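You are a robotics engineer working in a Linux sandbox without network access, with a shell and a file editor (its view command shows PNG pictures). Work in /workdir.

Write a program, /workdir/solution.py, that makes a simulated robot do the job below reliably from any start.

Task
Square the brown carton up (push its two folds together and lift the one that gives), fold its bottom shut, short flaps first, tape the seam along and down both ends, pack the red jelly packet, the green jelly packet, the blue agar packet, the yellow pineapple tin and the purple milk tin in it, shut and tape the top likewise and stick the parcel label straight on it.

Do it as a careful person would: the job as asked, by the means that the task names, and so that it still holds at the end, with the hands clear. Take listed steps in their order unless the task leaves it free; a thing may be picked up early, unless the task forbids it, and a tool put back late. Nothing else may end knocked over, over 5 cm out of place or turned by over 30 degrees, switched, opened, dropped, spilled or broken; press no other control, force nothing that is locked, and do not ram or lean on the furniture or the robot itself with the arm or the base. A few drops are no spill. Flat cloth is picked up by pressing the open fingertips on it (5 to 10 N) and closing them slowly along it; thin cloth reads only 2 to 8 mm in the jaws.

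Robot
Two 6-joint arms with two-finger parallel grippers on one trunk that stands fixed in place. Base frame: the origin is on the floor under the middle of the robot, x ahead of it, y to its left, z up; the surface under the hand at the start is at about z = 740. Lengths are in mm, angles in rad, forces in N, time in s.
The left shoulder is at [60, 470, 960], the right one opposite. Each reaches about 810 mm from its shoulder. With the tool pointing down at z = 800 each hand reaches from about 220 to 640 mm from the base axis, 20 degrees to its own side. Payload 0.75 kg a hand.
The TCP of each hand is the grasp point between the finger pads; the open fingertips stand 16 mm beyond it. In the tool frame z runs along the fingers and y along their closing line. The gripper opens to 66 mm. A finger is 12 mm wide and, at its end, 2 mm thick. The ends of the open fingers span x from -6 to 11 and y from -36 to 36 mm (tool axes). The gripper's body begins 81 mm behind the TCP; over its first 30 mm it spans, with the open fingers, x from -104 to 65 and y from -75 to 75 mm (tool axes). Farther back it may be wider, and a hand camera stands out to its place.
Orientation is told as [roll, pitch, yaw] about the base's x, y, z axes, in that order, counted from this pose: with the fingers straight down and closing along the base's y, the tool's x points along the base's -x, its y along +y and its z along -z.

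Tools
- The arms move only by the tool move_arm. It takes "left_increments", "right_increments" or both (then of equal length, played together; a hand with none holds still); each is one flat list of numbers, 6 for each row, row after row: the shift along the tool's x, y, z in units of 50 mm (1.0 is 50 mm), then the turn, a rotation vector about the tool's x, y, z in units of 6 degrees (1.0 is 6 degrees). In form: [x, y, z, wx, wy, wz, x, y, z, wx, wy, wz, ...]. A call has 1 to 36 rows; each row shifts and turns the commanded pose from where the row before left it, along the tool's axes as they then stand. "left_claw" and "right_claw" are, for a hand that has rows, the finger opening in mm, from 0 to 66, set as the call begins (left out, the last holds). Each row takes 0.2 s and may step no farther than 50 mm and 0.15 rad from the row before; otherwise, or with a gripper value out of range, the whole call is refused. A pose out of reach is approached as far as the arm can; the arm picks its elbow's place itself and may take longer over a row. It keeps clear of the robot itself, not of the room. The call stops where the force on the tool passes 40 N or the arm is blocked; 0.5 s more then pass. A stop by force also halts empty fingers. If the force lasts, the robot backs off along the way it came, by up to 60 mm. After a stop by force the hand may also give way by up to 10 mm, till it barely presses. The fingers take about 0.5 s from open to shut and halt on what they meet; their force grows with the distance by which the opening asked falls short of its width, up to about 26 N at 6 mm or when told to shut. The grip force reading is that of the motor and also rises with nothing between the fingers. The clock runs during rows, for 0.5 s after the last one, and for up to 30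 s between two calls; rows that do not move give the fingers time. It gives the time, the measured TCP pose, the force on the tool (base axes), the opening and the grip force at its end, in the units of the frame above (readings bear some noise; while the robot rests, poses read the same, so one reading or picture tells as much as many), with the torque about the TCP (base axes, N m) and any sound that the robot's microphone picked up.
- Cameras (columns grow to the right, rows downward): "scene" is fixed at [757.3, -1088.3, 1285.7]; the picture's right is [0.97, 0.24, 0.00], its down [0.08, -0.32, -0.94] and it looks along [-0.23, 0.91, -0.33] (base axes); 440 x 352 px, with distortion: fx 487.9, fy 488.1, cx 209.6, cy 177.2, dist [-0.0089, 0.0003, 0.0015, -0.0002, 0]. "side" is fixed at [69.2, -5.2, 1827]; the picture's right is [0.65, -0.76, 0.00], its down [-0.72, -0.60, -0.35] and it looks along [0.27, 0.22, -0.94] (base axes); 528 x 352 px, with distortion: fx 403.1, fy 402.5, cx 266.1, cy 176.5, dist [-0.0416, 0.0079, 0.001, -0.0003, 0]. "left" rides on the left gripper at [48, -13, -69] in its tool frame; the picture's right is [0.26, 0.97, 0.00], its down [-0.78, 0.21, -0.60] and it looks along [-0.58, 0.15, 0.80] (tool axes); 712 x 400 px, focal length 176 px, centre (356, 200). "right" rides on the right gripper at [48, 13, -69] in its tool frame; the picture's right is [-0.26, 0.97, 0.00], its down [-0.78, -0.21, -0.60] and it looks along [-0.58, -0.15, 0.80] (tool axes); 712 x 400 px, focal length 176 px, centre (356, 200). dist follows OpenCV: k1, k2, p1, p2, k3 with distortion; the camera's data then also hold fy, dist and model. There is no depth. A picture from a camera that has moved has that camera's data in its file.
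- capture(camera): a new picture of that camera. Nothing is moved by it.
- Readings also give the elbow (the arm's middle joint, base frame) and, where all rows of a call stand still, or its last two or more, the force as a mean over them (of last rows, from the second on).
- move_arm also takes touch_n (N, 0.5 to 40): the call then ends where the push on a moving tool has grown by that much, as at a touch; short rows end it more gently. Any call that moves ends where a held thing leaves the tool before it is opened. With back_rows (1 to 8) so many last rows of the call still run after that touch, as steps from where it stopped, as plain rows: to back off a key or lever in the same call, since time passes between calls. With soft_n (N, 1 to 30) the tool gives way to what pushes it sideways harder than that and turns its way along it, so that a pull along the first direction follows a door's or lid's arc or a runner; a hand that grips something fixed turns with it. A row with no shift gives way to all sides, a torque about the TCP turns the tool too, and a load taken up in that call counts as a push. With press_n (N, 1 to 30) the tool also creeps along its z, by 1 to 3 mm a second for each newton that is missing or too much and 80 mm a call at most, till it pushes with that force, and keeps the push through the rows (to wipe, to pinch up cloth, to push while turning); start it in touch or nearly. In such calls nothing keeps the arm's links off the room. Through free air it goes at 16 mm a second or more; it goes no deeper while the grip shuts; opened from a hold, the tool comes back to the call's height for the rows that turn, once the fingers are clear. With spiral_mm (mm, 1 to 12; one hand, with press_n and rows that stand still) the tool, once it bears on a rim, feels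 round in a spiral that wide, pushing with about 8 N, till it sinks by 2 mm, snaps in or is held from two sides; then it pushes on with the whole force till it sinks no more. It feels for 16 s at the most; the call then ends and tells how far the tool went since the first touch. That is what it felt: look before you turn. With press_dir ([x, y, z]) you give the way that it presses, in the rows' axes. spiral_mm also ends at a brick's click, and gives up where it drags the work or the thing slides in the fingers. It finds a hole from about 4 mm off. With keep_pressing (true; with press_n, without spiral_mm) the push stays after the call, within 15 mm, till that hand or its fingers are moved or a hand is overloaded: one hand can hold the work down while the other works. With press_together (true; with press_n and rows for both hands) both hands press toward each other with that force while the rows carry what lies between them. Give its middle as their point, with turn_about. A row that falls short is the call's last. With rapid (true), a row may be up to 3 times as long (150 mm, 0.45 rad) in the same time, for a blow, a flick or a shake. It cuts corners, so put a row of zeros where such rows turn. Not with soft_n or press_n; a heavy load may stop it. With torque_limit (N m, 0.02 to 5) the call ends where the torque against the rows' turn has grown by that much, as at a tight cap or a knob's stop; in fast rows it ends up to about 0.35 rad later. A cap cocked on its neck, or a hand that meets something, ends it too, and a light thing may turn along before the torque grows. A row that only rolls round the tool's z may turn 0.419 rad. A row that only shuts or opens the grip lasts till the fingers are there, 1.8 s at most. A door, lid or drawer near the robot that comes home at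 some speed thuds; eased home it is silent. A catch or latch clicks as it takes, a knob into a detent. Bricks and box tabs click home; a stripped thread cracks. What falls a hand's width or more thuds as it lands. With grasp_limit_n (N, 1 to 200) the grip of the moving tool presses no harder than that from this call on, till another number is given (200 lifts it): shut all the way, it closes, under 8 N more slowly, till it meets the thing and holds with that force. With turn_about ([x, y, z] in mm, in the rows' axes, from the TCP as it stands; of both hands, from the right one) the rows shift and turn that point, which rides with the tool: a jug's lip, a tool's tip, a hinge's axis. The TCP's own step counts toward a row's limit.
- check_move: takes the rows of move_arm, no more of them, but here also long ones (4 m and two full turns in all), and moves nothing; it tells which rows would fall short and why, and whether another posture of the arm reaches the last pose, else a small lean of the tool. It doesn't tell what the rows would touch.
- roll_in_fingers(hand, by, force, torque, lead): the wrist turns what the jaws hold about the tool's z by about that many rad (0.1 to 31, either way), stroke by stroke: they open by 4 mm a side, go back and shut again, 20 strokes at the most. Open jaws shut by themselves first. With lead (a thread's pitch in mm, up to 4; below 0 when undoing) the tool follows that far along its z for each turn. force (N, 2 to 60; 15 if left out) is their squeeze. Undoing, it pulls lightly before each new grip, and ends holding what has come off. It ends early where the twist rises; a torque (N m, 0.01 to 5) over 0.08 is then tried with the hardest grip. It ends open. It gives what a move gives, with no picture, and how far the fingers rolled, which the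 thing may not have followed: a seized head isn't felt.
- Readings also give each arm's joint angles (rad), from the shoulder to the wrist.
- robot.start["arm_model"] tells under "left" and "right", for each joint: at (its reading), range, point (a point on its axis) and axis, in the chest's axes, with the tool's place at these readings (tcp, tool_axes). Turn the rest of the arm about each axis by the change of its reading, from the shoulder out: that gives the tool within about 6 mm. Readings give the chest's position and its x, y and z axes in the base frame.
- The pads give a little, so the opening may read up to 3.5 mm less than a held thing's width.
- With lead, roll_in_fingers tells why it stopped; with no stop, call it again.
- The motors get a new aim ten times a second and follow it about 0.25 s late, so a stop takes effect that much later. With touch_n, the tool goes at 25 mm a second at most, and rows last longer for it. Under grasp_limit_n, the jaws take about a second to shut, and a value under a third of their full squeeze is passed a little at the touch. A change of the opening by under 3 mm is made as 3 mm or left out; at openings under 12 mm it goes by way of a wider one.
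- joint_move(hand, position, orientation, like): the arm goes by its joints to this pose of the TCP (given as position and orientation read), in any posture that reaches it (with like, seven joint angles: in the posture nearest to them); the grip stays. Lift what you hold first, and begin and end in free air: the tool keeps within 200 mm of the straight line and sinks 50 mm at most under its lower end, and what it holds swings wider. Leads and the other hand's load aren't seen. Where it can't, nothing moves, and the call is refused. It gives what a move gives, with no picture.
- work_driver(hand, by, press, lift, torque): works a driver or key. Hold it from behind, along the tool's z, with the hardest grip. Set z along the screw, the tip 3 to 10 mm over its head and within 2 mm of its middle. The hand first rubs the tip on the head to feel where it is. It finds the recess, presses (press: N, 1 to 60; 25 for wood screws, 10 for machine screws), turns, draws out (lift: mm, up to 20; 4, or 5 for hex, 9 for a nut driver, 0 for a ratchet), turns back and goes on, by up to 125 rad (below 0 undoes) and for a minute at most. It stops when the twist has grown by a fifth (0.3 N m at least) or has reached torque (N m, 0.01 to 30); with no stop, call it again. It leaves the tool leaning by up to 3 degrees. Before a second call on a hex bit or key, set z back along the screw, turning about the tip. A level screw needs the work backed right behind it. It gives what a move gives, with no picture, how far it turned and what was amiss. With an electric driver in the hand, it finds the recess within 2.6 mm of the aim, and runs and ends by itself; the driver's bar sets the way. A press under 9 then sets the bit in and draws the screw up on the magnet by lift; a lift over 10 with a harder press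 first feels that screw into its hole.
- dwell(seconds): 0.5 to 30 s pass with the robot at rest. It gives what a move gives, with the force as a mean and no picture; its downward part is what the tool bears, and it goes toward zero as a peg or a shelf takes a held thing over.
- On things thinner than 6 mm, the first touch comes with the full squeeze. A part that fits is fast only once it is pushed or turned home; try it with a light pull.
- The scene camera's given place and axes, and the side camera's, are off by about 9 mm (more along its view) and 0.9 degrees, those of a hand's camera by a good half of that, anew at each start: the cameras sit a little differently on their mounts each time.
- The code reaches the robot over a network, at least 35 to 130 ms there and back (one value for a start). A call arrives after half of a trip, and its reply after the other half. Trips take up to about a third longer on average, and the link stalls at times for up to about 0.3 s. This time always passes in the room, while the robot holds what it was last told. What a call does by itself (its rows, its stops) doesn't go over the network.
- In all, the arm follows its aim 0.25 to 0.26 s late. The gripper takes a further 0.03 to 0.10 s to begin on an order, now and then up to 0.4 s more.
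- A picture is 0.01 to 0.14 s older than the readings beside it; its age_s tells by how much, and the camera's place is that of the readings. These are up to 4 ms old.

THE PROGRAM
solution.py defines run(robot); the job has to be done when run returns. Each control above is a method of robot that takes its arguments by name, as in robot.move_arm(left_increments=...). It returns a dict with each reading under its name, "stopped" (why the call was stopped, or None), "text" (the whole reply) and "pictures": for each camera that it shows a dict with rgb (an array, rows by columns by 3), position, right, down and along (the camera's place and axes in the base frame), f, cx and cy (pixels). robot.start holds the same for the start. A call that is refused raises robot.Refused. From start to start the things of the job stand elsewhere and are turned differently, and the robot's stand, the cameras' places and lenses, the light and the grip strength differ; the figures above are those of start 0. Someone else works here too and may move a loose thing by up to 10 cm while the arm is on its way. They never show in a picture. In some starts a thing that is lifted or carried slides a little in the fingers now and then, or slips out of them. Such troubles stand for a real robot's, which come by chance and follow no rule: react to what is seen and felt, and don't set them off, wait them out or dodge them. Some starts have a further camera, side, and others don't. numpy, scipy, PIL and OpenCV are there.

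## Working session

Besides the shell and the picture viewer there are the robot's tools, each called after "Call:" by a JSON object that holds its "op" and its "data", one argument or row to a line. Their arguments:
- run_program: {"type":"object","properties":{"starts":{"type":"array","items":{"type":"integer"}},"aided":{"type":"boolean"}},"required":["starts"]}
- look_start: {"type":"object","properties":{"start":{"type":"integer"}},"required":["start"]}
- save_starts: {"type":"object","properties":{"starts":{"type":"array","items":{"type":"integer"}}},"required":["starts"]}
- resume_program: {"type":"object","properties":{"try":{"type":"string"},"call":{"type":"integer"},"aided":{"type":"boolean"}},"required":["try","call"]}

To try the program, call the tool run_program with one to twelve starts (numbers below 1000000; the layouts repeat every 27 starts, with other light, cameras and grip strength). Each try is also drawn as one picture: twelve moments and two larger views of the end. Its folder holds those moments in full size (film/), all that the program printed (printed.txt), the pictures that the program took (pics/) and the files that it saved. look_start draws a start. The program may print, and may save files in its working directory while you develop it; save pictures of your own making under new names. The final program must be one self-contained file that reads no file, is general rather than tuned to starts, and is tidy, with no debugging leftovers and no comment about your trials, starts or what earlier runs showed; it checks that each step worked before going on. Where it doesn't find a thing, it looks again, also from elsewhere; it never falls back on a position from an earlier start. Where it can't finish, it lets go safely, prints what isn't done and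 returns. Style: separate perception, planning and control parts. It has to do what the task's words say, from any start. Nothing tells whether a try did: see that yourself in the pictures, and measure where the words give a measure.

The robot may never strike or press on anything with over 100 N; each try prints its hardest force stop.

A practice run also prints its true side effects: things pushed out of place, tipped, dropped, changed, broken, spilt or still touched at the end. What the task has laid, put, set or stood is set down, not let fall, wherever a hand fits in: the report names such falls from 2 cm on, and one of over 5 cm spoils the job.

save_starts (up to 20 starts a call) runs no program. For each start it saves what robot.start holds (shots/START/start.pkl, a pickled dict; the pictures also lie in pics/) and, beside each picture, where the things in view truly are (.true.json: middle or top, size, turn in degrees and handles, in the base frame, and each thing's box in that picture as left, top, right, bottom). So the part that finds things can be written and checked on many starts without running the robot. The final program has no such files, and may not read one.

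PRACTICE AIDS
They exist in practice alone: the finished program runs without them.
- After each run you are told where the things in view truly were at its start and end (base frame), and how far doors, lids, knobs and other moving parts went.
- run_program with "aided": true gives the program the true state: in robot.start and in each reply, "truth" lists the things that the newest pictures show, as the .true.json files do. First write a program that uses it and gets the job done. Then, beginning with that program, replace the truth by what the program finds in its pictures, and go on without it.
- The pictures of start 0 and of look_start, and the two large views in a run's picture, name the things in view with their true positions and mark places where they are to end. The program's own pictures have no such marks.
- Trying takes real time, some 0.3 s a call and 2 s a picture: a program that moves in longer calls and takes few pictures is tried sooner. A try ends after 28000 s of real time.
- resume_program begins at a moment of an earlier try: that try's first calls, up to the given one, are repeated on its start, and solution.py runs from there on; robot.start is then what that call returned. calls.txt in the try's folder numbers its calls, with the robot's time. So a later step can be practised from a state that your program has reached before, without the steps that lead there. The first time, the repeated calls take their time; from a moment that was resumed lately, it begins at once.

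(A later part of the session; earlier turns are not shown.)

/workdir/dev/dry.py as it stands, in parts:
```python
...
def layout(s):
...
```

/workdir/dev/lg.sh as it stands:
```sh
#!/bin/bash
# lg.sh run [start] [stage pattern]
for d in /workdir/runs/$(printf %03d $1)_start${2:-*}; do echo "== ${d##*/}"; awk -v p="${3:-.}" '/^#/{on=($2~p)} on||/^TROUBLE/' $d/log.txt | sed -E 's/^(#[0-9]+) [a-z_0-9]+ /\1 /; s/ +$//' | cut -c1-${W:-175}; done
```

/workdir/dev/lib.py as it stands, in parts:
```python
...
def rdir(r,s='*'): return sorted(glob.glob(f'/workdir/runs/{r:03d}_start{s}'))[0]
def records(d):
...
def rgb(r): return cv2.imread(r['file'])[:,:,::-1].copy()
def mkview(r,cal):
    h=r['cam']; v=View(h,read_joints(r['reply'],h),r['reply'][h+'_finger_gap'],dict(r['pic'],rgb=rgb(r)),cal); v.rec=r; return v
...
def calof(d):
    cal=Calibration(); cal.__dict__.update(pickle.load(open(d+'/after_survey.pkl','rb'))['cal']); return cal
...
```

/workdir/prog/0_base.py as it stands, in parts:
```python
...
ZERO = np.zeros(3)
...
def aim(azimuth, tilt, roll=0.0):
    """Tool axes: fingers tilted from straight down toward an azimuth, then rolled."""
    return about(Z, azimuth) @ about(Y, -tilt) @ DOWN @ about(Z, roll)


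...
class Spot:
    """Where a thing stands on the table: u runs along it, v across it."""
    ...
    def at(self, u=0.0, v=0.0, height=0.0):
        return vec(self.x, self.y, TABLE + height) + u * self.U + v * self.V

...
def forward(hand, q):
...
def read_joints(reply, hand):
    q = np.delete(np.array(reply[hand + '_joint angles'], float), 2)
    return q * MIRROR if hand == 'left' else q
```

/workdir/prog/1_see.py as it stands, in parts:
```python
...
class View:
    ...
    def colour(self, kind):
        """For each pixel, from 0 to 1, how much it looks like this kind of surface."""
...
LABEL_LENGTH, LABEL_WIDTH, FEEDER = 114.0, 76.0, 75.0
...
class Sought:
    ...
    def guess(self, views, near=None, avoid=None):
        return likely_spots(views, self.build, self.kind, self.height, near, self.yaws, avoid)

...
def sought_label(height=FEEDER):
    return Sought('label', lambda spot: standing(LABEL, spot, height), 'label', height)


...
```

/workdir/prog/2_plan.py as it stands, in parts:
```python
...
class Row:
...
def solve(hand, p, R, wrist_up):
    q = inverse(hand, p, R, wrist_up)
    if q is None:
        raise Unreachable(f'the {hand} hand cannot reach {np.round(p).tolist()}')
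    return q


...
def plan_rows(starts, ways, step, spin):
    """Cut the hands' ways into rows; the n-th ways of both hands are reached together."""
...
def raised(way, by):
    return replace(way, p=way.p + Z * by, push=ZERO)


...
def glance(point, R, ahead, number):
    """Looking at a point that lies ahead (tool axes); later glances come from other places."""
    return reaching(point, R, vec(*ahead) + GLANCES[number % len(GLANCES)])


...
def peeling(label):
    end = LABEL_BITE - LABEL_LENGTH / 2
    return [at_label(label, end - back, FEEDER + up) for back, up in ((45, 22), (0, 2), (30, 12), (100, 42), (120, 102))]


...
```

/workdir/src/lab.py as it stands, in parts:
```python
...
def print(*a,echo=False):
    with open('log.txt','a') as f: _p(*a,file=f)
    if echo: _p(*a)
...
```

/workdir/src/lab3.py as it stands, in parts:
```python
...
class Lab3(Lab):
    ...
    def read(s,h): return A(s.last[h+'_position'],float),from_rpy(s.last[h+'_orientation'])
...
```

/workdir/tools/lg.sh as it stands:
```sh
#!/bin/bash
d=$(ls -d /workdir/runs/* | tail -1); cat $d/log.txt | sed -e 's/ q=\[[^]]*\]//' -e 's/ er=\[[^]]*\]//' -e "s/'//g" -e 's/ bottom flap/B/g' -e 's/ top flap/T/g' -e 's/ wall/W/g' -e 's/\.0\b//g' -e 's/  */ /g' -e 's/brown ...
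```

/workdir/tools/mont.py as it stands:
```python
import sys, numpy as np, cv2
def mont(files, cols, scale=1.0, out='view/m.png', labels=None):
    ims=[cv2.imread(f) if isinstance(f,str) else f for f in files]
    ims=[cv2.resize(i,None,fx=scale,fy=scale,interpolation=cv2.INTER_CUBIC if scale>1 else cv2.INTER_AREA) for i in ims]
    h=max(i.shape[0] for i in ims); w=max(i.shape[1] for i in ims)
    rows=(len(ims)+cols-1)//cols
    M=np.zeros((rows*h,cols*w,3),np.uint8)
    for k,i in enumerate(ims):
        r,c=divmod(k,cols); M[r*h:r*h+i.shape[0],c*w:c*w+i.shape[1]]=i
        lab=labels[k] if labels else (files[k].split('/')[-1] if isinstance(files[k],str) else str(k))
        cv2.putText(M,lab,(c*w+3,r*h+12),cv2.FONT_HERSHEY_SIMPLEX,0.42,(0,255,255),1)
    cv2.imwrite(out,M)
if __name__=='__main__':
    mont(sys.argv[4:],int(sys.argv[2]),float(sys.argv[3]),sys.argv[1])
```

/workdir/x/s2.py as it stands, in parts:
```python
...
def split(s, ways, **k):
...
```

```bash
cd /workdir && sed -n 331,610p prog/4_job.py; cat dev/lib.py
```

```text
        arms.move(pinch(WORK, middle + 45))

    def centre_box(self):
        def act(number):
            self.arms.travel(pinch(self.box.spot, self.box.middle + 50), self.box.top + 120, claw=44)
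            self.carry_box()

        def centred():
            return self.box.spot.distance(WORK) < 18 and abs(self.box.spot.yaw - WORK.yaw) < 6
        if not centred():
            self.repeat('the box cannot be brought to the work place', act,
                        lambda: self.sees_box(UPRIGHT) and centred())

    def fold_bottom(self):
        def short_flaps(number):
            arms.travel({hand: ways[0] for hand, ways in self.box.straddling(OVER_SHORT_FLAP).items()}, 255, claw=OPEN)
            arms.move(self.box.straddling(SHORT_FLAP_IN), step=12)
            arms.stay(HANDS, 11, claw=0, grip=LIGHT)
            arms.stay(HANDS, 4, claw=50)
            arms.move(self.box.straddling(OFF_SHORT_FLAP), step=15)

        def short_flaps_down():
            self.see_box((0, 90, 0, 90))
            return min(self.flaps[1::2]) > 74

        def long_flaps(number):
            outside = {hand: outside_long(self.box, hand, 100, 56) for hand in HANDS}
            arms.travel({hand: ways[0] for hand, ways in outside.items()}, 270, claw=4)
            arms.move(outside, step=15)
            arms.move({hand: folding_long(self.box, hand, 0) for hand in HANDS}, step=7)
            self.let_long_flaps_go()
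        arms = self.arms
        self.centre_box()
        self.repeat('the short flaps do not stay down', short_flaps, short_flaps_down)
        self.repeat('the long flaps do not fold', long_flaps, self.long_flaps_folded)

    def let_long_flaps_go(self):
        self.arms.wait(5)
        self.arms.move({hand: off_long(self.box, hand) for hand in HANDS}, step=10)

    def long_flaps_folded(self):
        self.see_box(AJAR)
        return min(self.flaps[::2]) > 38

    # ---- Taping ------------------------------------------------------------------------

    def take_gun(self):
        """Pick the gun up and see how it lies in the fingers."""
        arms = self.arms
        self.see_gun()
        if not self.flipped or self.gun.distance(self.gun_place) > 60:
            self.turn_gun_over(True, self.gun_place)
        self.grasp_gun(TAPE_GRIP)
        taking = gun_taking(self.gun)
        arms.move({'right': taking[1:-1]}, step=15)
        arms.stay(['right'], 3, claw=0, grip=FIRM)
        arms.move({'right': taking[-1]}, step=15)
        arms.carry('right', Load(GUN_WEIGHT, GUN_MIDDLE))
        self.set_down = self.rescue_gun
        arms.move({'right': [raised(taking[-1], 40), gun_upright(self.gun), SHOWING_GUN]}, step=20, hold=1)
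        self.hold = self.search(lambda views: find_hold(views, arms.pose('right')), gun_glance, 290, TRIES)
        if not self.holds_gun() or not self.hold or not fit_to_tape(self.hold):
            raise Mishap('the gun lies badly in the fingers')
        arms.carry('right', Load(GUN_WEIGHT, GUN_MIDDLE, self.hold.roller))

    def put_gun_down(self):
        taking = gun_taking(self.gun_place)
        self.arms.move({'right': [gun_upright(self.gun_place), raised(taking[-1], 40), taking[-1]]}, step=20)
        self.lower_gun(taking[-2::-1], self.gun_place, True)

    def rescue_gun(self):
        arms = self.arms
        if self.holds_gun():
            arms.move({'left': getting_clear('left', arms.goal('left'), 290)}, step=15)
            arms.move({'right': highest('right', arms.goal('right'), self.box.top + 230)}, step=15)
            self.put_gun_down()

    def draw_tape(self):
        arms, box = self.arms, self.box

        def roll(states, **options):
            arms.move({'right': rolling(box, self.hold, states)}, **options)
        arms.travel({'left': landing(box)[0]}, box.top + 100, claw=OPEN)
        arms.move({'left': landing(box)[1:]}, step=6, spin=3.5)
        roll(to_first_end(box))
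        roll(AT_FIRST_END, step=5, hold=3)
        roll(UP_FIRST_END, step=6)
        roll(ONTO_SEAM, step=4, hold=2)
        roll(SEAM_START, step=7)
        arms.move({'left': making_way(box)}, step=10)
        roll(ALONG_SEAM, step=7)
        arms.move({'left': steadying(box)[:2]}, step=15)
        arms.move({'left': steadying(box)[2:]}, step=4)
        roll(DOWN_SECOND_END, step=5)
        roll(CUTTING, step=5, spin=3)
        roll(OFF_SECOND_END, step=15)
        arms.move({'left': steadying(box)[1::-1]}, step=12)

    def tape(self):
        def act(number):
            self.take_gun()
            self.see_box(self.flaps, 'taped card' if number else 'card', ['left'])
            self.draw_tape()
            self.put_gun_down()

        def done():
            self.see_box(SHUT, 'taped card')
            box, views = self.box, self.views

            def taped(more):
                views.extend(more)
                return seam_is_taped(views, box.spot, box.top) and ends_are_taped(views, box.spot, box.top)
            return self.search(taped, lambda n: end_glances(box, n), box.top + 45, 2)
        self.repeat('the tape does not hold', act, done, TRIES + 1)

    # ---- Turning the box over and filling it -------------------------------------------

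    def turn_box(self):
        def act(number):
            spot = self.box.spot
            ways = to_corners(spot)
            arms.travel(ways[0], 240, claw=OPEN)
            arms.move(both(ways[1:4]), spin=8)
            arms.move(both(ways[4:]), step=10)
            arms.move(by_corners(spot, STANDING, 0, 35, squeeze=12), hold=2)
            arms.move(turning_over(spot, WORK))
            self.box = replace(self.box, spot=turned_over(WORK))
            arms.move(by_corners(WORK, SITTING - 2, 180, -35, squeeze=12), step=5)
            arms.move(both(off_corners(WORK)[:2]), step=7)
            arms.move(off_corners(WORK)[2])

        def done():
            """The outline is the same either way up, but the tape shows only on the shut side."""
            self.box = Box(self.box.spot, SITTING)
            self.see_box(UPRIGHT, 'taped card')
            return not shows_tape(self.views, self.box.spot, STANDING + SITTING)
        arms = self.arms
        self.repeat('the box does not turn over', act, done)
        self.centre_box()

    def splay(self):
        def act(number):
            for long in (False, True):
                ways = splaying(self.box, long)
                arms.travel({hand: w[0] for hand, w in ways.items()}, 200, claw=4)
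                arms.move({hand: w[1:-1] for hand, w in ways.items()}, step=8, hold=5)
                arms.move({hand: w[-1] for hand, w in ways.items()}, step=15)

        def done():
            self.see_box(SPLAYED)
            return max(self.flaps) < -20
        arms = self.arms
        self.repeat('the flaps do not stay out of the way', act, done)

    def see_good(self, good):
        def glances(spot, number):
            way = picking(good, spot, [])
            return {nearer_hand(spot): glance(way.p, way.R, (0, 0, 85), number)}
        self.goods[good] = self.close_in(sought_good(good), lambda views, spot: find_good(views, good, spot),
                                         glances, self.goods[good], CARRYING)

    def pack(self, good):
        def act(number):
            self.see_good(good)
            spot = self.goods[good]
            hand = nearer_hand(spot)
            arms.rest(*(other for other in HANDS if other != hand))
            others = {other: place for other, place in self.goods.items() if other != good}
            way = picking(good, spot, obstacles(others, self.label, self.gun, self.box))
            arms.travel({hand: drawn_back(way, 55)}, 120, claw=opening_for(good))
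            arms.move({hand: way}, step=12)
            arms.stay([hand], 8, claw=0, grip=GENTLE)
            if not holds(hand):
                raise Mishap('the fingers missed')
            arms.carry(hand, Load(1))
            self.set_down = lambda: holds(hand) and carry(hand, way)
            arms.move({hand: lifting(hand, way)}, step=30)
            carry(hand, packing(self.box, good))

        def carry(hand, way):
            arms.move({hand: over_the_top(hand, arms.goal(hand), raised(way, 50), CARRYING)}, step=30, spin=7)
            arms.move({hand: way}, step=10)
            self.set_down = None
            arms.carry(hand)
            arms.stay([hand], 3, claw=good.width + 6)
            arms.move({hand: [drawn_back(way, 30), highest(hand, way, 190)]}, step=20)

        def holds(hand):
            return -5 < arms.gap(hand) - good.width < 4

        def done():
            self.see_box(SPLAYED, hands=[nearer_hand(self.goods[good])])
            return shows_in_box(self.views, good, self.box.spot)
        arms = self.arms
        self.repeat(f'the {good.name} cannot be packed', act, done, 2 * TRIES)
        del self.goods[good]

    def fill(self):
        self.splay()
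        for good in GOODS:
            self.pack(good)

    def fold_top(self):
        def act(number):
            box = self.box
            short = folding_short(box)
            arms.travel({hand: ways[0] for hand, ways in short.items()}, 210, claw=4)
            arms.move({hand: ways[1] for hand, ways in short.items()})
            arms.move({hand: ways[2:] for hand, ways in short.items()}, step=10, hold=10)
            arms.move(off_short(box), step=15)
            arms.move({'right': bridging(box)[:2]}, claw=OPEN)
            arms.move({'right': bridging(box)[2:]}, step=8)
            arms.move({'left': to_far_long(box)}, step=20)
            arms.move({'left': holding_far_long(box)}, step=8)
            arms.move({'right': off_bridge(box)}, step=15)
            arms.move({'right': outside_long(box, 'right', 165, 20)[1]}, claw=4)
            arms.move({'right': folding_long(box, 'right', -60)}, step=8)
            self.let_long_flaps_go()
        arms = self.arms
        self.see_box(SPLAYED)
        self.repeat('the flaps do not fold', act, self.long_flaps_folded)

    # ---- The label ---------------------------------------------------------------------

    def see_label(self):
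        def glances(spot, number):
            return {'left': glance(spot.at(height=FEEDER), aim(spot.yaw, 30), (0, 0, 90), number)}
        self.label = self.close_in(sought_label(), sought_label().find, glances, self.label, 220)

    def stick_label(self):
        def act(number):
            box = self.box
            self.see_label()
            peel, lay = peeling(self.label), laying_label(box)
            arms.move({'left': [raised(peel[0], 60), peel[0]]}, claw=24)
            arms.move({'left': peel[1]}, step=8)
            arms.stay(['left'], 8, claw=0, grip=FIRM)
            arms.move({'left': peel[2:]}, step=7)
            arms.move({'left': lay[0], 'right': ready_to_dab(box)}, claw={'right': 44})
            arms.move({'left': lay[1:5]}, step=5)
            arms.move({'right': raised(dabbing(box, 28)[0], 45)})
            arms.move({'right': dabbing(box, 28)}, step=5)
            arms.move({'left': lay[5]}, claw=12, hold=3)
            arms.move({'left': lay[6:]}, step=8)
            arms.move({'right': dabbing(box, -28)}, step=5)
            arms.shift('right', 100 * Z)

        def done():
            box = self.box
            self.stuck = self.search(lambda views: sought_label(box.top).find(views, box.spot),
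                                     lambda n: {'right': box_glance(box.spot, box.top, n)['right']}, box.top + 100)
            return self.stuck
        arms = self.arms
        self.see_box(SHUT, 'taped card')
        arms.rest('right')
        self.repeat('the label is not on the box', act, done)
        arms.rest(*HANDS)
        log('   label', self.box.spot.local(self.stuck.at()), self.stuck.yaw - self.box.spot.yaw)
        if abs(wrap(self.stuck.yaw - self.box.spot.yaw, 0, 180)) > 10:
            raise Trouble('the label sticks askew')


def run(robot):
    job = Job(robot)
    steps = job.steps()
    for number, (name, step) in enumerate(steps):
        try:
            step()
        except Trouble as trouble:
            job.let_go()
            print(f'Could not {name}: {trouble}.')
            print('Not done:', '; '.join(name for name, _ in steps[number:]) + '.')
            return
    print('The box is packed, taped and labelled.')
import sys,glob,json,pickle,time
for f in sorted(glob.glob('/workdir/prog/[0-9]_*.py')): exec(compile(open(f).read(),f,'exec'))
np.set_printoptions(precision=2,suppress=True,linewidth=220)
sys.path.insert(0,'/workdir/tools')
from mont import mont
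def rdir(r,s='*'): return sorted(glob.glob(f'/workdir/runs/{r:03d}_start{s}'))[0]
def records(d):
    f=open(d+'/views.pkl','rb'); out=[]
    while True:
        try: out.append(pickle.load(f))
        except EOFError: break
    for cam in ('left','right','scene','side'):
        rs=[r for r in out if r['cam']==cam]; fs=sorted(glob.glob(f'{d}/pics/*_{cam}.png'),key=lambda f:int(f.split('/')[-1].split('_')[0]))
        for r,f in zip(rs[::-1],fs[::-1]): r['file']=f
    return out
def rgb(r): return cv2.imread(r['file'])[:,:,::-1].copy()
def mkview(r,cal):
    h=r['cam']; v=View(h,read_joints(r['reply'],h),r['reply'][h+'_finger_gap'],dict(r['pic'],rgb=rgb(r)),cal); v.rec=r; return v
def alltruth(recs):
    T={}
    for r in recs[::-1]: T.update(r['seen'])
    return T
def draw(view,model,kind=None,k=2,reach=3,crop=None):
    im=cv2.resize(view.rgb[:,:,::-1].astype(np.uint8),None,fx=k,fy=k,interpolation=cv2.INTER_CUBIC)
    o=outline_of(view,model)
    cl=find_edges(view,o,kind,reach) if kind and len(o.part) else None
    for i,u in enumerate(o.pixels):
        c=(255,0,0) if cl is None or cl[2][i] else (0,255,0) if cl[1][i]>0 and abs(cl[0][i])<1.5 else (0,0,255)
        cv2.circle(im,tuple(np.rint((u+.5)*k*16-8).astype(int).tolist()),14,c,-1,cv2.LINE_AA,4)
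    return im[:250*k] if crop is None else im[crop[1]*k:crop[3]*k,crop[0]*k:crop[2]*k]
SETS=[(74,7)]+[(75,s) for s in (42,56,64,72,48,79)]
def calof(d):
    cal=Calibration(); cal.__dict__.update(pickle.load(open(d+'/after_survey.pkl','rb'))['cal']); return cal
def jobof(d,stage): return pickle.load(open(f'{d}/after_{stage}.pkl','rb'))['job']
```

```bash
cd /workdir && dev/lg.sh 97 136 stick_label | head -60; dev/lg.sh 97 135 stick_label | head -90
```

```text
== 097_start136
#321 l [361 138 956] e[-1 -2 2] F[0 0 4] g66/0 | r [359 -93 952] e[-3 1 -1] F[0 1 4] g66/0
   fit taped card [400  23 -49  93  87  90  86  93] m0.87 n268 s0.4
#324 r [419 -377 1065] e[-1 1 -1] F[7 1 1] g66/0
#325 l [492 346 894] e[0 2 1] F[0 -1 3] g66/0
   fit label [579 335  83] m0.62 n46 s1.1
#327 l [574 293 894] e[0 3 1] F[-13 8 -1] g66/0
   fit label [537 340  -7] m0.95 n78 s0.5
#329 l [493 346 895] e[1 0 2] F[1 0 4] g66/0
   fit label [536 340  -7] m0.93 n80 s0.5
#331 l [474 305 883] e[42 -49 40] F[6 -2 -4] g36/0  STOP left hand out of reach, approached as far as the arm can
   LETGO Stopped('left hand out of reach, approached as far as the arm can')
#332 l [474 304 883] e[0 0 0] F[1 1 0] g66/0 | r [418 -378 1065] e[0 0 0] F[3 2 0] g66/0
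#333 r [402 -381 1110] e[-2 0 -2] F[2 0 -4] g66/0
#335 l [448 317 931] e[7 -1 11] F[4 -1 -3] g66/0
#337 r [359 -93 954] e[-2 0 1] F[1 0 4] g66/0
   fit label None
#339 r [372 -64 1034] e[1 -1 1] F[-5 -7 -3] g66/0
   fit label None
#341 r [334 -174 956] e[-1 1 -3] F[6 5 0] g66/0
   fit label None
#343 r [431 -142 995] e[1 2 -1] F[-6 -5 -2] g66/0
   fit label None
#345 r [278 -92 994] e[0 2 -2] F[5 7 0] g66/0
   fit label None
#347 r [343 -146 1047] e[-1 3 0] F[0 1 -4] g66/0
   fit label None
#349 l [479 353 888] e[-12 7 -5] F[1 -1 3] g66/0
   fit label [535 340  -7] m0.95 n72 s0.5
#351 l [467 314 873] e[37 -39 31] F[7 -2 -4] g27/0  STOP left hand out of reach, approached as far as the arm can
   LETGO Stopped('left hand out of reach, approached as far as the arm can')
#352 l [467 314 873] e[0 1 0] F[4 -1 -3] g66/0 | r [343 -146 1051] e[0 0 1] F[2 1 -2] g66/0
#353 r [336 -174 1094] e[0 -3 2] F[2 2 -4] g66/0
#355 r [363 -92 954] e[1 1 0] F[1 0 3] g66/0
   fit label None
#357 r [372 -62 1033] e[0 0 0] F[-6 -6 -4] g66/0
   fit label None
#359 r [338 -175 960] e[2 1 1] F[6 4 -2] g66/0
   fit label None
#361 r [431 -143 997] e[1 0 1] F[-6 -4 -2] g66/0
   fit label None
#363 r [279 -95 996] e[2 -1 1] F[6 6 1] g66/0
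   fit label None
#365 r [344 -150 1047] e[0 -1 0] F[0 1 -5] g66/0
   fit label None
   LETGO Unreachable('the left hand cannot reach [467.0, 314.0, 881.0]')
#367 l [468 314 876] e[0 0 3] F[3 0 -1] g66/0 | r [344 -150 1047] e[0 -1 1] F[1 2 -4] g66/0
#368 r [336 -174 1088] e[0 0 -1] F[0 2 -5] g66/0
#370 r [361 -96 955] e[-1 -2 1] F[1 1 3] g66/0
   fit label None
#372 r [371 -64 1033] e[-1 -2 0] F[-5 -6 -3] g66/0
   fit label None
#374 r [335 -176 957] e[0 -1 -2] F[6 5 0] g66/0
   fit label None
#376 r [430 -143 996] e[0 0 0] F[-7 -4 -2] g66/0
   fit label None
#378 r [278 -94 995] e[1 0 -1] F[5 6 0] g66/0
   fit label None
#380 r [344 -149 1046] e[0 0 0] F[1 2 -5] g66/0
   fit label None
== 097_start135
#343 l [366 131 954] e[1 -1 1] F[1 -1 3] g66/0 | r [366 -102 953] e[1 0 -1] F[0 -1 2] g66/0
   fit taped card [403  15 -50  93  88  91  91  94] m0.91 n305 s0.4
#346 r [422 -379 1065] e[2 -1 -1] F[7 2 1] g66/0
#347 l [521 451 895] e[2 -1 2] F[2 0 4] g66/0
   fit label None
#349 l [554 438 973] e[1 -2 1] F[-8 0 -2] g66/0
   fit label None
#351 l [439 478 903] e[1 0 1] F[2 0 3] g66/0
   fit label None
#353 l [472 383 937] e[1 -1 1] F[2 0 3] g66/0
   fit label None
#355 l [522 534 937] e[2 -2 1] F[2 0 2] g66/0
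   fit label None
#357 l [469 469 987] e[2 0 -1] F[8 0 2] g66/0
   fit label [605 422  71] m0.70 n66 s1.0
#359 l [590 378 893] e[0 -2 0] F[2 -1 2] g66/0
   fit label [565 438 -19] m0.97 n77 s0.5
#361 l [523 451 895] e[1 -1 2] F[2 0 3] g66/0
   fit label None
#363 l [555 439 972] e[-1 -2 0] F[-9 0 -2] g66/0
   fit label None
#365 l [443 480 901] e[2 -1 0] F[1 0 3] g66/0
   fit label None
#367 l [473 382 938] e[1 -4 1] F[1 0 4] g66/0
   fit label [604 420  69] m0.63 n47 s1.1
#369 l [589 376 894] e[1 -1 1] F[2 -1 3] g66/0
   fit label [565 438 -19] m0.96 n77 s0.5
#371 l [523 452 895] e[1 0 2] F[2 0 4] g66/0
   fit label None
#373 l [556 439 974] e[1 -2 2] F[-9 -1 -2] g66/0
   fit label [565 437 -19] m0.97 n60 s0.7
#375 l [467 471 843] e[1 -1 0] F[-3 1 5] g24/0
#376 l [509 457 822] e[1 0 0] F[-5 -1 4] g24/0
#377 l [511 456 827] e[2 -1 5] F[-11 0 9] g0/33
#378 l [396 497 923] e[1 0 1] F[5 2 -5] g0/33
#379 l [355 26 937] e[1 -2 2] F[-3 6 1] g0/33 | r [402 -145 1016] e[1 1 1] F[-6 -5 -2] g44/0
#380 l [345 39 853] e[2 -2 5] F[-5 8 7] g0/34
#381 r [379 -40 908] e[-1 1 -1] F[-4 -7 0] g44/0
#382 r [408 -16 866] e[1 1 2] F[0 1 -6] g44/0
#383 l [345 37 860] e[2 -3 5] F[3 -5 -7] g12/0
#384 l [289 106 907] e[2 -1 0] F[3 -5 -5] g12/0
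#385 r [372 28 865] e[0 3 2] F[0 0 -4] g44/0
#386 r [371 27 965] e[0 1 1] F[0 1 -4] g44/0
#387 r [366 -101 953] e[1 0 0] F[6 7 0] g66/0
   fit label [381  -1 -50] m1.00 n82 s0.6
#389 l [420 377 1065] e[0 -1 0] F[-6 0 -5] g12/0 | r [422 -377 1064] e[2 2 -2] F[7 2 2] g66/0
   label [ -1.6 -27.7   0. ] -0.3382758917637574
DONE stick_label 389 [458.0, 72.0, 787.0] y-50 t90 sh 87 b:90,90,90,90 t:90,90,90,90
```

```bash
cd /workdir && cat > /tmp/t1.py <<'E'
exec(open('/workdir/dev/lib.py').read())
ims=[]
for s,ns in ((135,(348,360,362)),(136,(326,330))):
    d=rdir(97,s); cal=calof(d)
    for r in records(d):
        if r['n'] in ns and r['cam']=='left':
            v=mkview(r,cal)
            g=sought_label().guess([v],Spot(560,400,0)); print(s,r['n'],g)
            ims.append(np.hstack([v.rgb[:260,100:620,::-1].astype(np.uint8),cv2.cvtColor((v.colour('label')[:260,100:620]*255).astype(np.uint8),cv2.COLOR_GRAY2BGR)]))
cv2.imwrite('view/m.png',np.vstack(ims[:4]))
E
python3 /tmp/t1.py; cat dev/dry.py | head -80
```

```text
135 348 [Spot(x=np.float64(546.0), y=np.float64(442.0), yaw=72), Spot(x=np.float64(594.0), y=np.float64(446.0), yaw=-18), Spot(x=np.float64(610.0), y=np.float64(420.0), yaw=78)]
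135 360 [Spot(x=np.float64(566.0), y=np.float64(438.0), yaw=-18), Spot(x=np.float64(596.0), y=np.float64(446.0), yaw=72)]
135 362 [Spot(x=np.float64(546.0), y=np.float64(442.0), yaw=72), Spot(x=np.float64(606.0), y=np.float64(424.0), yaw=72), Spot(x=np.float64(574.0), y=np.float64(430.0), yaw=18)]
136 326 [Spot(x=np.float64(518.0), y=np.float64(340.0), yaw=84), Spot(x=np.float64(578.0), y=np.float64(334.0), yaw=84), Spot(x=np.float64(548.0), y=np.float64(334.0), yaw=24)]
136 330 [Spot(x=np.float64(536.0), y=np.float64(340.0), yaw=-6), Spot(x=np.float64(578.0), y=np.float64(334.0), yaw=84), Spot(x=np.float64(512.0), y=np.float64(358.0), yaw=-90)]
"""Plays the job on a perfect robot with nominal perception, for reach and clearance."""
exec(open('/workdir/dev/lib.py').read())
def layout(s):
    T={}
    for f in glob.glob(f'/workdir/shots/{s}/pics/*.true.json'):
        d=json.load(open(f)); d=d if isinstance(d,list) else d.get('things',d)
        for t in d: T[t['name']]=t
    S=lambda t,dy=0:Spot(*t['centre'][:2],t['yaw']+dy)
    tin=S(T['purple milk tin']); y0=min(range(-365,-160,50),key=lambda y:abs(y-130-tin.y))
    return dict(goods={g:replace(S(T[g.name]),yaw=0) if g.lid else S(T[g.name]) for g in GOODS},label=S(T['parcel label'],90),
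        gun=Spot(510 if tin.x>415 else 460,y0,10).shifted(v=-17),carton=S(T['brown carton']) if 'brown carton' in T else Spot(460,y0+335,-90))
class DryArms(Arms):
    def __init__(s,cal):
        s.arm={h:Arm(h,cal) for h in HANDS}; s.trace=[]; s.tag=''; s.sounds=[]; s.claw=dict.fromkeys(HANDS,66); s.calls=0
        for h in HANDS: s.arm[h].goal=Row(REST*(MIRROR if h=='left' else 1),ZERO)
    def pose(s,h): return forward(h,s.arm[h].goal.q)
    def gap(s,h): return s.claw[h]
    def view(s,h): s.calls+=1
    def wait(s,t): pass
    def move(s,ways,step=25.,spin=6.,hold=0,claw=None,grip=None):
        if claw is not None: s.claw.update(claw if isinstance(claw,dict) else dict.fromkeys(ways,claw))
        s.calls+=1; f=sys._getframe(); ln=[]
        while f: ln+=[f.f_lineno]*('4_job' in f.f_code.co_filename); f=f.f_back
        for row in plan_rows({h:s.arm[h].goal for h in ways},ways,step,spin):
            for h in ways: s.arm[h].goal=row[h]
            s.trace.append((s.tag,ln,{h:s.arm[h].goal.q for h in HANDS},dict(s.claw)))
exec(open('/workdir/dev/dryjob.py').read())
def hull(g):
    f=[(x,y*(g/2+t),z) for x in(-6,6) for y in(-1,1) for z,t in((16,2),(0,8),(-20,20),(-40,28))]
    return np.array(f+[(x,y,z) for x in(-30,0,30) for y in(-75,0,75) for z in(-81,-110)]+[(-104,y,z) for y in(-30,30) for z in(-85,-130)]+[(65,y,z) for y in(-30,30) for z in(-62,-110)]+[(x,y,z) for x in(-35,35) for y in(-35,35) for z in(-160,-220)],float)
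def clear(job,L):
    out={}
    for tag,n,q,claw in job.arms.trace:
        P={h:forward(h,q[h]) for h in HANDS}; H={h:hull(claw[h])@P[h].R.T+P[h].p for h in HANDS}
        def note(k,v):
            if v<out.get((tag,k),(1e9,))[0]: out[tag,k]=(v,n)
        note('hands',np.linalg.norm(H['left'][:,None]-H['right'],axis=2).min()-10)
        for h in HANDS:
            note(h[0]+' reach',590-np.linalg.norm(P[h].pivots[3]-SHOULDER[h]))
            def boxd(S,half,top): d=np.abs((H[h]-S.at())@about(Z,S.yaw)-[0,0,top/2])-[*half,top/2]; return (np.linalg.norm(np.maximum(d,0),axis=1)+np.minimum(d.max(1),0)).min()
            if 'label' not in tag: note(h[0]+' feeder',boxd(L['label'].shifted(u=12),(72,60),76))
            if tag in BEFORE:
                for g,S in L['goods'].items(): note(h[0]+' '+g.kind,boxd(S,(g.length/2,g.width/2),g.height))
            note(h[0]+' leaflet',(668+(H[h][:,2]-740)*.36-H[h][:,0])[H[h][:,2]<1015].min(initial=999))
            note(h[0]+' platform',boxd(Spot(100,0,0),(100,600),120))
    return out
if __name__=='__main__':
    worst={}
    for s in range(27):
        L=layout(s); job=DryJob(L)
        for name in sys.argv[1].split():
            job.arms.tag=name
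            try: getattr(job,name.rstrip('12'))()
            except Trouble as e:
                import traceback; fr=[f for f in traceback.extract_tb(e.__traceback__) if '4_job' in f.filename]
                print(s,name,e,[f.lineno for f in fr]); break
        for k,(v,n) in clear(job,L).items():
            if v<worst.get(k,(1e9,))[0]: worst[k]=(v,s,n)
    for k,v in worst.items():
        if v[0]<15: print(k,'%.0f layout %d line %s'%v)
    print('calls',job.arms.calls,'rows',len(job.arms.trace))
```

View /workdir/view/m.png

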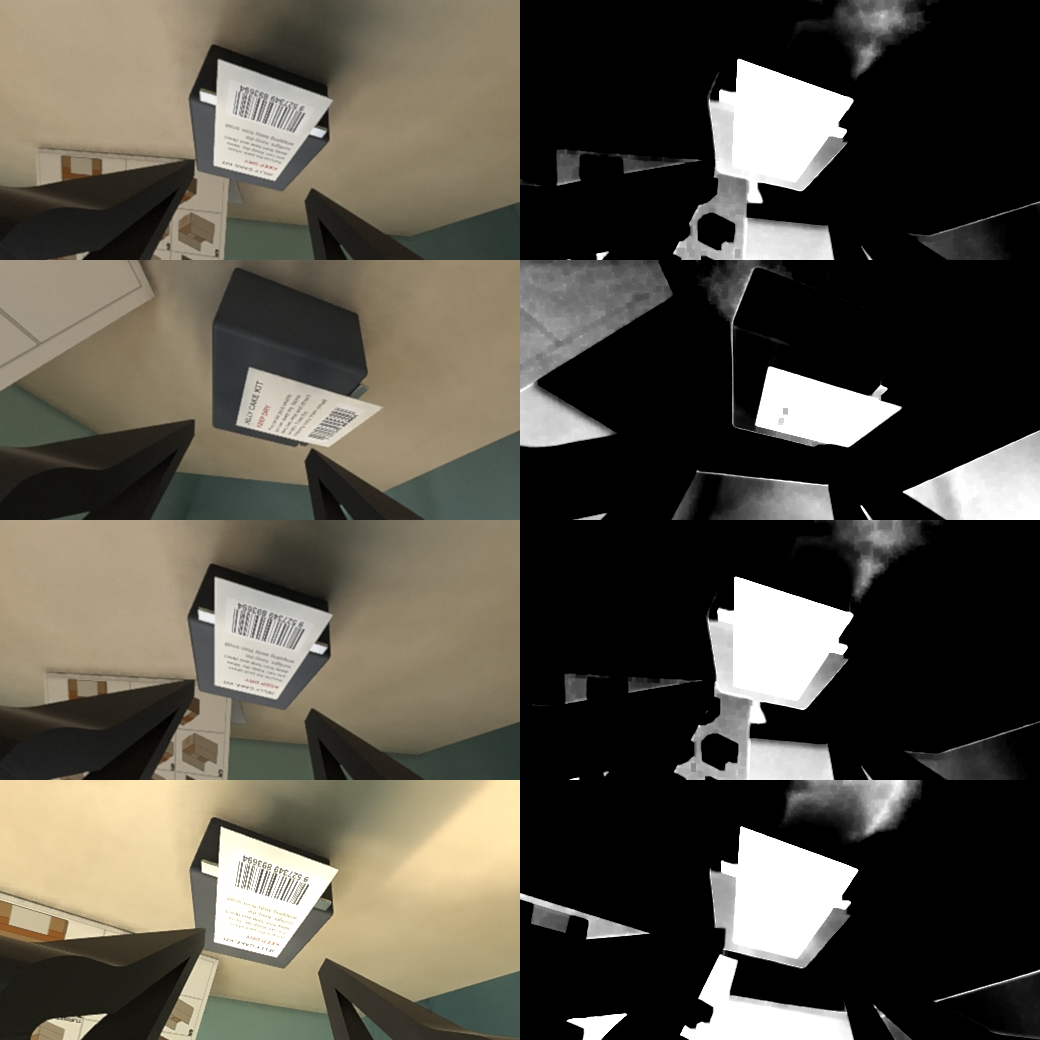

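```bash
cd /workdir && sed -n '329,336p' runs/097_start136/calls.txt | cut -c1-400; cat > /tmp/t2.py <<'E'
exec(open('/workdir/dev/lib.py').read())
for lab in (Spot(536,340,-7),Spot(565,437,-19)):
    g=glance(lab.at(height=FEEDER), aim(lab.yaw, 30), (0, 0, 90), 0)
    q=solve('left',g.p,g.R,False); peel=peeling(lab)
    for r in plan_rows({'left':Row(q,ZERO)},{'left':[raised(peel[0],60),peel[0]]},25,6):
        print(r['left'].q, forward('left',r['left'].q).p)
    print()
d=rdir(97,136)
for r in records(d):
    if r['n']>=350 and r['n']<=352: print(r['n'],read_joints(r['reply'],'left'))
for r in records(d):
    if r['n']>=337 and r['n']<=339: print(r['n'],read_joints(r['reply'],'left'))
E
python3 /tmp/t2.py; cat dev/dryjob.py; python3 - <<'E'
exec(open('/workdir/dev/dry.py').read().split("if __name__")[0])
print([fmt for fmt in [tuple(np.round(astuple(layout(s)['label'])).astype(int).tolist()) for s in range(27)]])
E
```

```text
329 824.8 s move_arm
330 824.9 s capture
331 827.5 s move_arm
332 829.5 s move_arm
333 831.2 s move_arm
334 832.0 s joint_move
335 837.7 s move_arm
336 842.2 s joint_move
[-0.33  0.17  2.07  0.21  0.35 -0.28] [488.54 335.93 889.01]
[-0.34  0.17  2.11  0.17  0.27 -0.15] [485.68 327.48 885.9 ]
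[-0.35  0.16  2.14  0.13  0.2  -0.03] [482.8  320.19 883.55]
[-0.36  0.16  2.18  0.09  0.12  0.1 ] [479.91 314.13 881.89]
[-0.37  0.16  2.21  0.05  0.04  0.23] [477.03 309.36 880.86]
[-0.38  0.16  2.25  0.01 -0.03  0.35] [474.15 305.92 880.39]
[-0.39  0.15  2.28 -0.03 -0.11  0.48] [471.25 303.82 880.44]
[-0.39  0.15  2.32 -0.07 -0.18  0.6 ] [468.3  303.08 880.95]
[-0.4   0.15  2.36 -0.11 -0.26  0.73] [465.28 303.69 881.88]
[-0.41  0.15  2.39 -0.15 -0.34  0.85] [462.13 305.65 883.19]
[-0.42  0.14  2.43 -0.19 -0.41  0.98] [458.79 308.92 884.87]
[-0.43  0.14  2.46 -0.23 -0.49  1.11] [455.23 313.47 886.89]
[-0.44  0.14  2.5  -0.27 -0.57  1.23] [451.36 319.22 889.27]
[-0.45  0.14  2.53 -0.31 -0.64  1.36] [447.14 326.12 891.99]
[-0.45  0.13  2.57 -0.35 -0.72  1.48] [442.5  334.08 895.08]
[-0.46  0.13  2.58 -0.37 -0.76  1.55] [440.01 338.43 896.77]
[-0.46  0.13  2.6  -0.39 -0.8   1.61] [437.39 343.01 898.56]
[-0.47  0.13  2.62 -0.41 -0.83  1.67] [434.64 347.8  900.46]
[-0.47  0.13  2.64 -0.43 -0.87  1.74] [431.75 352.8  902.47]
[-0.47  0.23  2.64 -0.4  -0.96  1.69] [431.75 352.8  882.47]
[-0.47  0.32  2.63 -0.38 -1.05  1.64] [431.75 352.8  862.47]
[-0.47  0.42  2.62 -0.36 -1.13  1.61] [431.75 352.8  842.47]

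[ 0.05  0.22  2.   -0.33  0.41  0.71] [523.16 468.51 887.84]
[ 0.07  0.22  2.03 -0.26  0.33  0.74] [523.57 483.77 884.2 ]
[ 0.08  0.21  2.07 -0.19  0.25  0.78] [523.73 497.24 881.85]
[ 0.09  0.21  2.1  -0.12  0.17  0.81] [523.63 508.73 880.59]
[ 0.11  0.21  2.13 -0.06  0.09  0.85] [523.28 518.13 880.25]
[0.12 0.21 2.17 0.01 0.   0.88] [522.61 525.33 880.63]
[ 0.13  0.2   2.2   0.08 -0.08  0.92] [521.56 530.29 881.57]
[ 0.15  0.2   2.23  0.15 -0.16  0.95] [520.04 533.   882.92]
[ 0.16  0.2   2.27  0.21 -0.24  0.99] [517.94 533.47 884.55]
[ 0.17  0.2   2.3   0.28 -0.32  1.02] [515.15 531.79 886.36]
[ 0.19  0.2   2.33  0.35 -0.4   1.06] [511.52 528.03 888.28]
[ 0.2   0.19  2.37  0.41 -0.48  1.09] [506.94 522.33 890.28]
[ 0.21  0.19  2.4   0.48 -0.56  1.13] [501.27 514.86 892.35]
[ 0.23  0.19  2.43  0.55 -0.64  1.16] [494.39 505.78 894.54]
[ 0.24  0.19  2.47  0.62 -0.73  1.2 ] [486.22 495.33 896.89]
[ 0.25  0.18  2.5   0.68 -0.81  1.23] [476.67 483.72 899.5 ]
[ 0.27  0.18  2.53  0.75 -0.89  1.27] [465.69 471.2  902.47]
[ 0.27  0.27  2.54  0.71 -0.95  1.34] [465.69 471.2  882.47]
[ 0.27  0.35  2.53  0.67 -1.01  1.4 ] [465.69 471.2  862.47]
[ 0.27  0.44  2.52  0.65 -1.07  1.45] [465.69 471.2  842.47]

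350 [-0.3   0.16  2.05 -2.94 -0.46  2.79]
338 [-0.36 -0.06  2.35 -0.05  0.03  0.41]
BEFORE='park_gun bring_carton square stand_up fold_bottom tape1 turn_box splay'.split()
def find_box(views,guess,middle,flaps=(0,0,0,0),*a,**k): return Fit(np.r_[astuple(guess),90,flaps],ZERO,1,99)
def find_lying(views,near,shear): return Fit(np.r_[astuple(near),shear],ZERO,1,99)
def find_gun(views,near,flipped): return near,flipped
Sought.find=lambda s,views,near:near
def best_fit(views,build,guesses,*a,**k): return Fit(np.array(list(guesses)[0],float),ZERO,1,99)
shows_in_box=seam_is_taped=ends_are_taped=lambda *a:True
shows_tape=lambda *a:False
class DryJob(Job):
    def __init__(s,L):
        globals()['Arms']=lambda r,c:DryArms(c); Job.__init__(s,None); s.__dict__.update(L); s.goods=dict(s.goods)
    def holds_gun(s): return True
    def span(s): return 360 if np.linalg.norm(s.arms.arm['left'].goal.push)<16 else 300
    def look(s,ways,height=0):
        try: return Job.look(s,ways,height)
        except Unreachable as e: print('   look:',s.arms.tag,e); raise
    def let_go(s): raise Trouble('let go: %r'%sys.exc_info()[1])
def find_good(views,good,near): return near
DryArms.gap=lambda s,h: s.fake
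DryArms.fake=3
_pack=Job.pack
def pack(s,g): s.arms.fake=g.width; _pack(s,g); s.arms.fake=3
Job.pack=pack
log=lambda *a:None
[(558, 443, -19), (529, 343, -7), (514, 410, -1), (641, 482, -17), (577, 294, -20), (560, 298, -14), (555, 304, 24), (583, 287, -15), (529, 260, 19), (526, 297, -11), (574, 285, -22), (529, 473, -13), (596, 315, -25), (538, 421, 2), (626, 399, -9), (524, 481, -18), (538, 374, 15), (531, 457, 14), (577, 463, 14), (514, 364, 11), (553, 422, -10), (536, 391, -17), (568, 245, 13), (567, 344, 1), (555, 366, 24), (558, 215, -7), (550, 277, -29)]
```

```bash
cd /workdir && W=150 dev/lg.sh 97 141 "fold_bottom|tape1" | head -120
```

```text
== 097_start141
#94 l [300 120 1009] e[0 1 -1] F[-4 9 -3] g66/0 | r [515 -110 1010] e[0 -2 0] F[-7 -6 -2] g66/0
#95 l [347 87 897] e[1 -2 3] F[ 5 -11 3] g66/1 | r [490 -60 899] e[1 0 6] F[1 2 7] g66/0
#96 l [347 89 898] e[1 0 4] F[4 -8 3] g6/13 | r [490 -62 893] e[1 -2 -1] F[-4 -6 3] g6/16
#97 l [348 90 898] e[1 0 4] F[-1 3 0] g50/0 | r [487 -60 891] e[-2 0 -2] F[-2 -1 2] g50/0
#98 l [325 93 1015] e[1 1 1] F[0 0 -4] g50/0 | r [489 -84 1013] e[-1 -1 -2] F[11 9 2] g50/0
#99 l [367 120 1102] e[0 0 -1] F[6 -5 3] g66/0 | r [367 -114 1100] e[0 0 -2] F[6 6 3] g66/0
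   fit card [405   5 -47  89  -2 100   0  80] m0.78 n369 s0.5
#102 l [466 101 1018] e[0 2 -2] F[-9 6 -1] g4/0 | r [344 -89 1019] e[-1 0 -1] F[0 0 3] g4/0
#103 l [479 84 975] e[0 0 0] F[-9 5 -1] g4/0 | r [331 -75 973] e[-1 -1 -2] F[1 2 2] g4/0
#104 l [419 29 925] e[-1 -1 1] F[3 -2 12] g4/0 | r [389 -20 925] e[-1 1 1] F[-4 -3 8] g4/0
#106 l [429 79 1014] e[0 1 -1] F[8 -4 -2] g4/0 | r [380 -70 1013] e[-1 0 -2] F[6 6 0] g4/0
#107 l [368 122 1071] e[1 1 0] F[7 -5 3] g66/0 | r [368 -113 1068] e[1 -1 -2] F[3 2 -3] g66/0
   fit card [405   6 -46  87  52  87  53  83] m0.97 n378 s0.5
DONE fold_bottom 109 [345.0, -48.0, 861.0] y-46 t90 sh 87 b:52,100,52,98 t:0,-0,0,0
#110 r [559 -564 855] e[-3 -4 -4] F[1 0 3] g66/0
   fit gun None
   fit gun [ 465 -561    0] m0.95 n63 s0.8
#112 r [524 -562 817] e[-1 -2 -1] F[11 -2 -3] g54/0
#113 r [522 -562 770] e[-3 -1 -3] F[-3 1 3] g51/0
#114 r [521 -561 768] e[-4 -1 -5] F[-2 1 3] g22/12
#115 r [455 -562 913] e[0 -1 -3] F[9 -2 -4] g22/12
#116 r [454 -561 913] e[-1 -1 -4] F[10 -2 -4] g22/24
#117 r [391 -563 946] e[-1 -2 -5] F[7 -3 -4] g22/24
#118 r [397 -242 1016] e[-2 0 1] F[-6 -1 -5] g22/25
#119 l [359 -25 1077] e[0 -1 3] F[-5 7 -2] g66/0
   fit gun [52 49 36] m0.86 n93 s0.8
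#121 l [370 125 1073] e[3 2 -1] F[5 -5 1] g66/0
   fit card [407   2 -46  87  52  88  52  85] m0.97 n234 s0.8
#123 l [423 -13 1005] e[-1 -1 -3] F[-8 10 -4] g66/0
#124 l [431 -7 923] e[-1 0 1] F[-7 5 19] g66/0
#125 r [293 129 1057] e[1 -2 1] F[-2 -13 -7] g22/25
#126 r [319 114 1055] e[21 -11 1] F[-6 -5 -6] g25/24
#127 r [341 81 1133] e[-1 0 -4] F[6 17 1] g22/22 rip
#128 r [340 77 1132] e[-2 -3 4] F[3 7 14] g22/22
#129 r [361 55 1131] e[1 -6 4] F[2 7 13] g22/22
#130 l [482 98 1009] e[1 -1 1] F[12 -4 2] g66/0
#132 r [567 -158 1078] e[ 5 -8 -11] F[-8 -1 -1] g24/25
#133 l [380 37 936] e[1 -1 0] F[2 -1 3] g66/0
#134 l [379 38 925] e[-1 -1 3] F[4 -4 26] g66/0
#136 r [614 -206 950] e[-4 2 -8] F[-1 -6 0] g23/25
#137 r [555 -144 1043] e[-1 -1 3] F[15 1 -2] g23/25
#138 r [498 -230 1150] e[0 -2 -3] F[10 3 -2] g23/25
#139 l [380 38 980] e[1 -1 -1] F[0 0 -5] g66/0
#140 r [414 -559 956] e[2 0 5] F[2 0 8] g22/23
#141 r [542 -562 771] e[-3 -3 -2] F[-9 1 4] g22/12
#142 r [544 -562 771] e[-1 -3 -2] F[-7 2 2] g55/0
#143 r [543 -561 830] e[-2 -2 -3] F[0 0 -6] g55/0
#144 l [370 120 1028] e[1 1 1] F[3 -2 -3] g66/0 | r [366 -114 1026] e[-3 0 -2] F[7 6 1] g66/0
   fit taped card [409   2 -49  87  94  91  55  90] m0.90 n319 s0.5
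#147 l [301 171 1015] e[0 -2 -1] F[5 -5 2] g66/0 | r [464 -182 1014] e[2 -3 -2] F[-8 -3 -2] g66/0
   CHECK seam_is_taped False
#150 l [315 143 1096] e[0 -1 0] F[-5 5 -4] g66/0 | r [464 -149 1095] e[0 -3 -1] F[-8 -4 -6] g66/0
   CHECK ends_are_taped False
#153 r [578 -562 855] e[-2 -3 -4] F[0 0 2] g66/0
   fit gun [ 649 -562    0] m0.60 n69 s0.7
   fit gun [ 482 -563    0] m1.00 n66 s0.8
#155 r [541 -564 817] e[-1 -1 -1] F[11 -1 -4] g52/0
#156 r [539 -564 770] e[-3 -1 -3] F[1 0 3] g52/0
#157 r [537 -564 767] e[-4 -2 -6] F[-4 0 2] g22/12
#158 r [471 -564 912] e[-1 -1 -4] F[9 -1 -3] g22/12
#159 r [471 -563 912] e[-1 0 -4] F[8 -2 -3] g22/25
#160 r [407 -565 945] e[-2 -2 -6] F[6 -2 -4] g22/25
#161 r [397 -242 1016] e[-1 -1 1] F[-7 -1 -5] g22/24
#162 l [359 -22 1073] e[-1 1 -1] F[-6 6 -2] g66/0
   fit gun [52 52 34] m0.88 n91 s0.9
#164 l [371 120 1069] e[0 0 -1] F[7 -6 1] g66/0
   fit taped card [409   0 -49  87  90  94  53  90] m0.93 n204 s0.7
#166 l [423 -16 1004] e[-4 0 -3] F[-7 9 -3] g66/0
#167 l [433 -12 922] e[-1 -1 0] F[-8 5 20] g66/0
#168 r [306 134 1059] e[2 -4 2] F[-3 -12 -7] g22/24
#169 r [332 119 1057] e[22 -12 2] F[-5 1 -3] g25/25
#170 r [351 83 1135] e[0 0 -3] F[6 18 2] g22/22 rip, rip
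#171 r [350 79 1132] e[-1 -4 3] F[1 4 10] g22/22
#172 r [369 58 1133] e[0 -4 4] F[2 8 13] g22/23
#173 l [490 91 1010] e[1 -1 2] F[12 -6 -2] g66/0
#175 r [564 -170 1079] e[ 5 -11 -10] F[-10 -2 -1] g24/25
#176 l [381 34 941] e[-3 -4 5] F[0 -3 7] g66/0
#177 l [381 36 924] e[-3 -1 2] F[4 -4 24] g66/0
#179 r [607 -214 953] e[-5 6 -5] F[4 -6 1] g23/25
#180 r [551 -152 1041] e[-3 0 0] F[10 0 -4] g24/25
#181 r [492 -234 1150] e[1 -2 -4] F[7 3 -3] g23/24
#182 l [385 37 981] e[1 0 1] F[0 -1 -5] g66/0
#183 r [414 -561 958] e[2 -2 7] F[2 0 7] g22/23
#184 r [542 -562 770] e[-3 -3 -3] F[-9 1 2] g22/13
#185 r [544 -562 770] e[-1 -3 -3] F[-5 1 2] g55/0
#186 r [544 -560 832] e[-1 -1 -1] F[1 0 -5] g55/0
#187 l [373 115 1031] e[2 -2 4] F[5 -6 -1] g66/0 | r [370 -116 1025] e[-1 1 -2] F[6 6 1] g66/0
   fit taped card [409   4 -50  87  90  92  55  90] m0.93 n348 s0.4
#190 l [302 176 1016] e[0 0 0] F[6 -5 2] g66/0 | r [462 -181 1014] e[0 -3 -2] F[-7 -3 -2] g66/0
   CHECK seam_is_taped False
#193 l [316 148 1098] e[0 2 3] F[-4 6 -5] g66/0 | r [465 -146 1091] e[1 -1 -4] F[-10 -5 -4] g66/0
   CHECK ends_are_taped False
#196 r [579 -562 856] e[-1 -3 -3] F[2 0 3] g66/0
   fit gun None
   fit gun [ 478 -563    1] m0.97 n64 s0.8
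#198 r [536 -564 815] e[-2 -2 -3] F[11 -2 -4] g51/0
#199 r [535 -564 769] e[-4 -2 -4] F[-2 1 3] g51/0
#200 r [533 -564 767] e[-5 -1 -6] F[2 1 6] g22/12
#201 r [467 -565 912] e[-1 -2 -5] F[9 -2 -4] g22/11
#202 r [468 -565 912] e[-1 -2 -4] F[9 -2 -4] g22/25
#203 r [403 -565 946] e[-2 -1 -5] F[8 -2 -5] g22/24
#204 r [398 -242 1016] e[0 0 1] F[-7 -1 -6] g22/24
#205 l [358 -24 1077] e[-1 -1 3] F[-4 7 -1] g66/0
   fit gun [52 49 36] m0.90 n97 s0.8
#207 l [372 120 1072] e[0 -1 1] F[6 -6 -1] g66/0
   fit taped card [410   1 -50  87  89  94  53  90] m0.92 n205 s0.7
#209 l [425 -17 1005] e[-2 -2 -2] F[-9 11 -4] g66/0
#210 l [434 -9 923] e[-1 1 1] F[-8 5 18] g66/0
#211 r [306 136 1059] e[3 -2 3] F[-3 -14 -7] g22/24
#212 r [332 118 1055] e[23 -13 1] F[-7 -7 -6] g25/25
#213 r [351 83 1135] e[1 0 -1] F[6 17 1] g22/23 rip, rip
#214 r [350 79 1130] e[0 -4 3] F[3 8 14] g22/24 rip
#215 r [369 58 1130] e[2 -5 3] F[0 6 11] g22/24 rip
#216 l [491 93 1011] e[1 0 3] F[13 -7 0] g66/0
#218 r [560 -170 1079] e[5 -9 -9] F[-8 0 0] g24/25 rip
#219 l [385 41 937] e[0 2 1] F[2 -1 4] g66/0
#220 l [385 41 925] e[0 2 3] F[3 -2 26] g66/0
#222 r [604 -222 955] e[-3 0 -3] F[4 -6 0] g23/25
#223 r [550 -157 1043] e[1 -4 3] F[10 -1 -3] g23/25
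```

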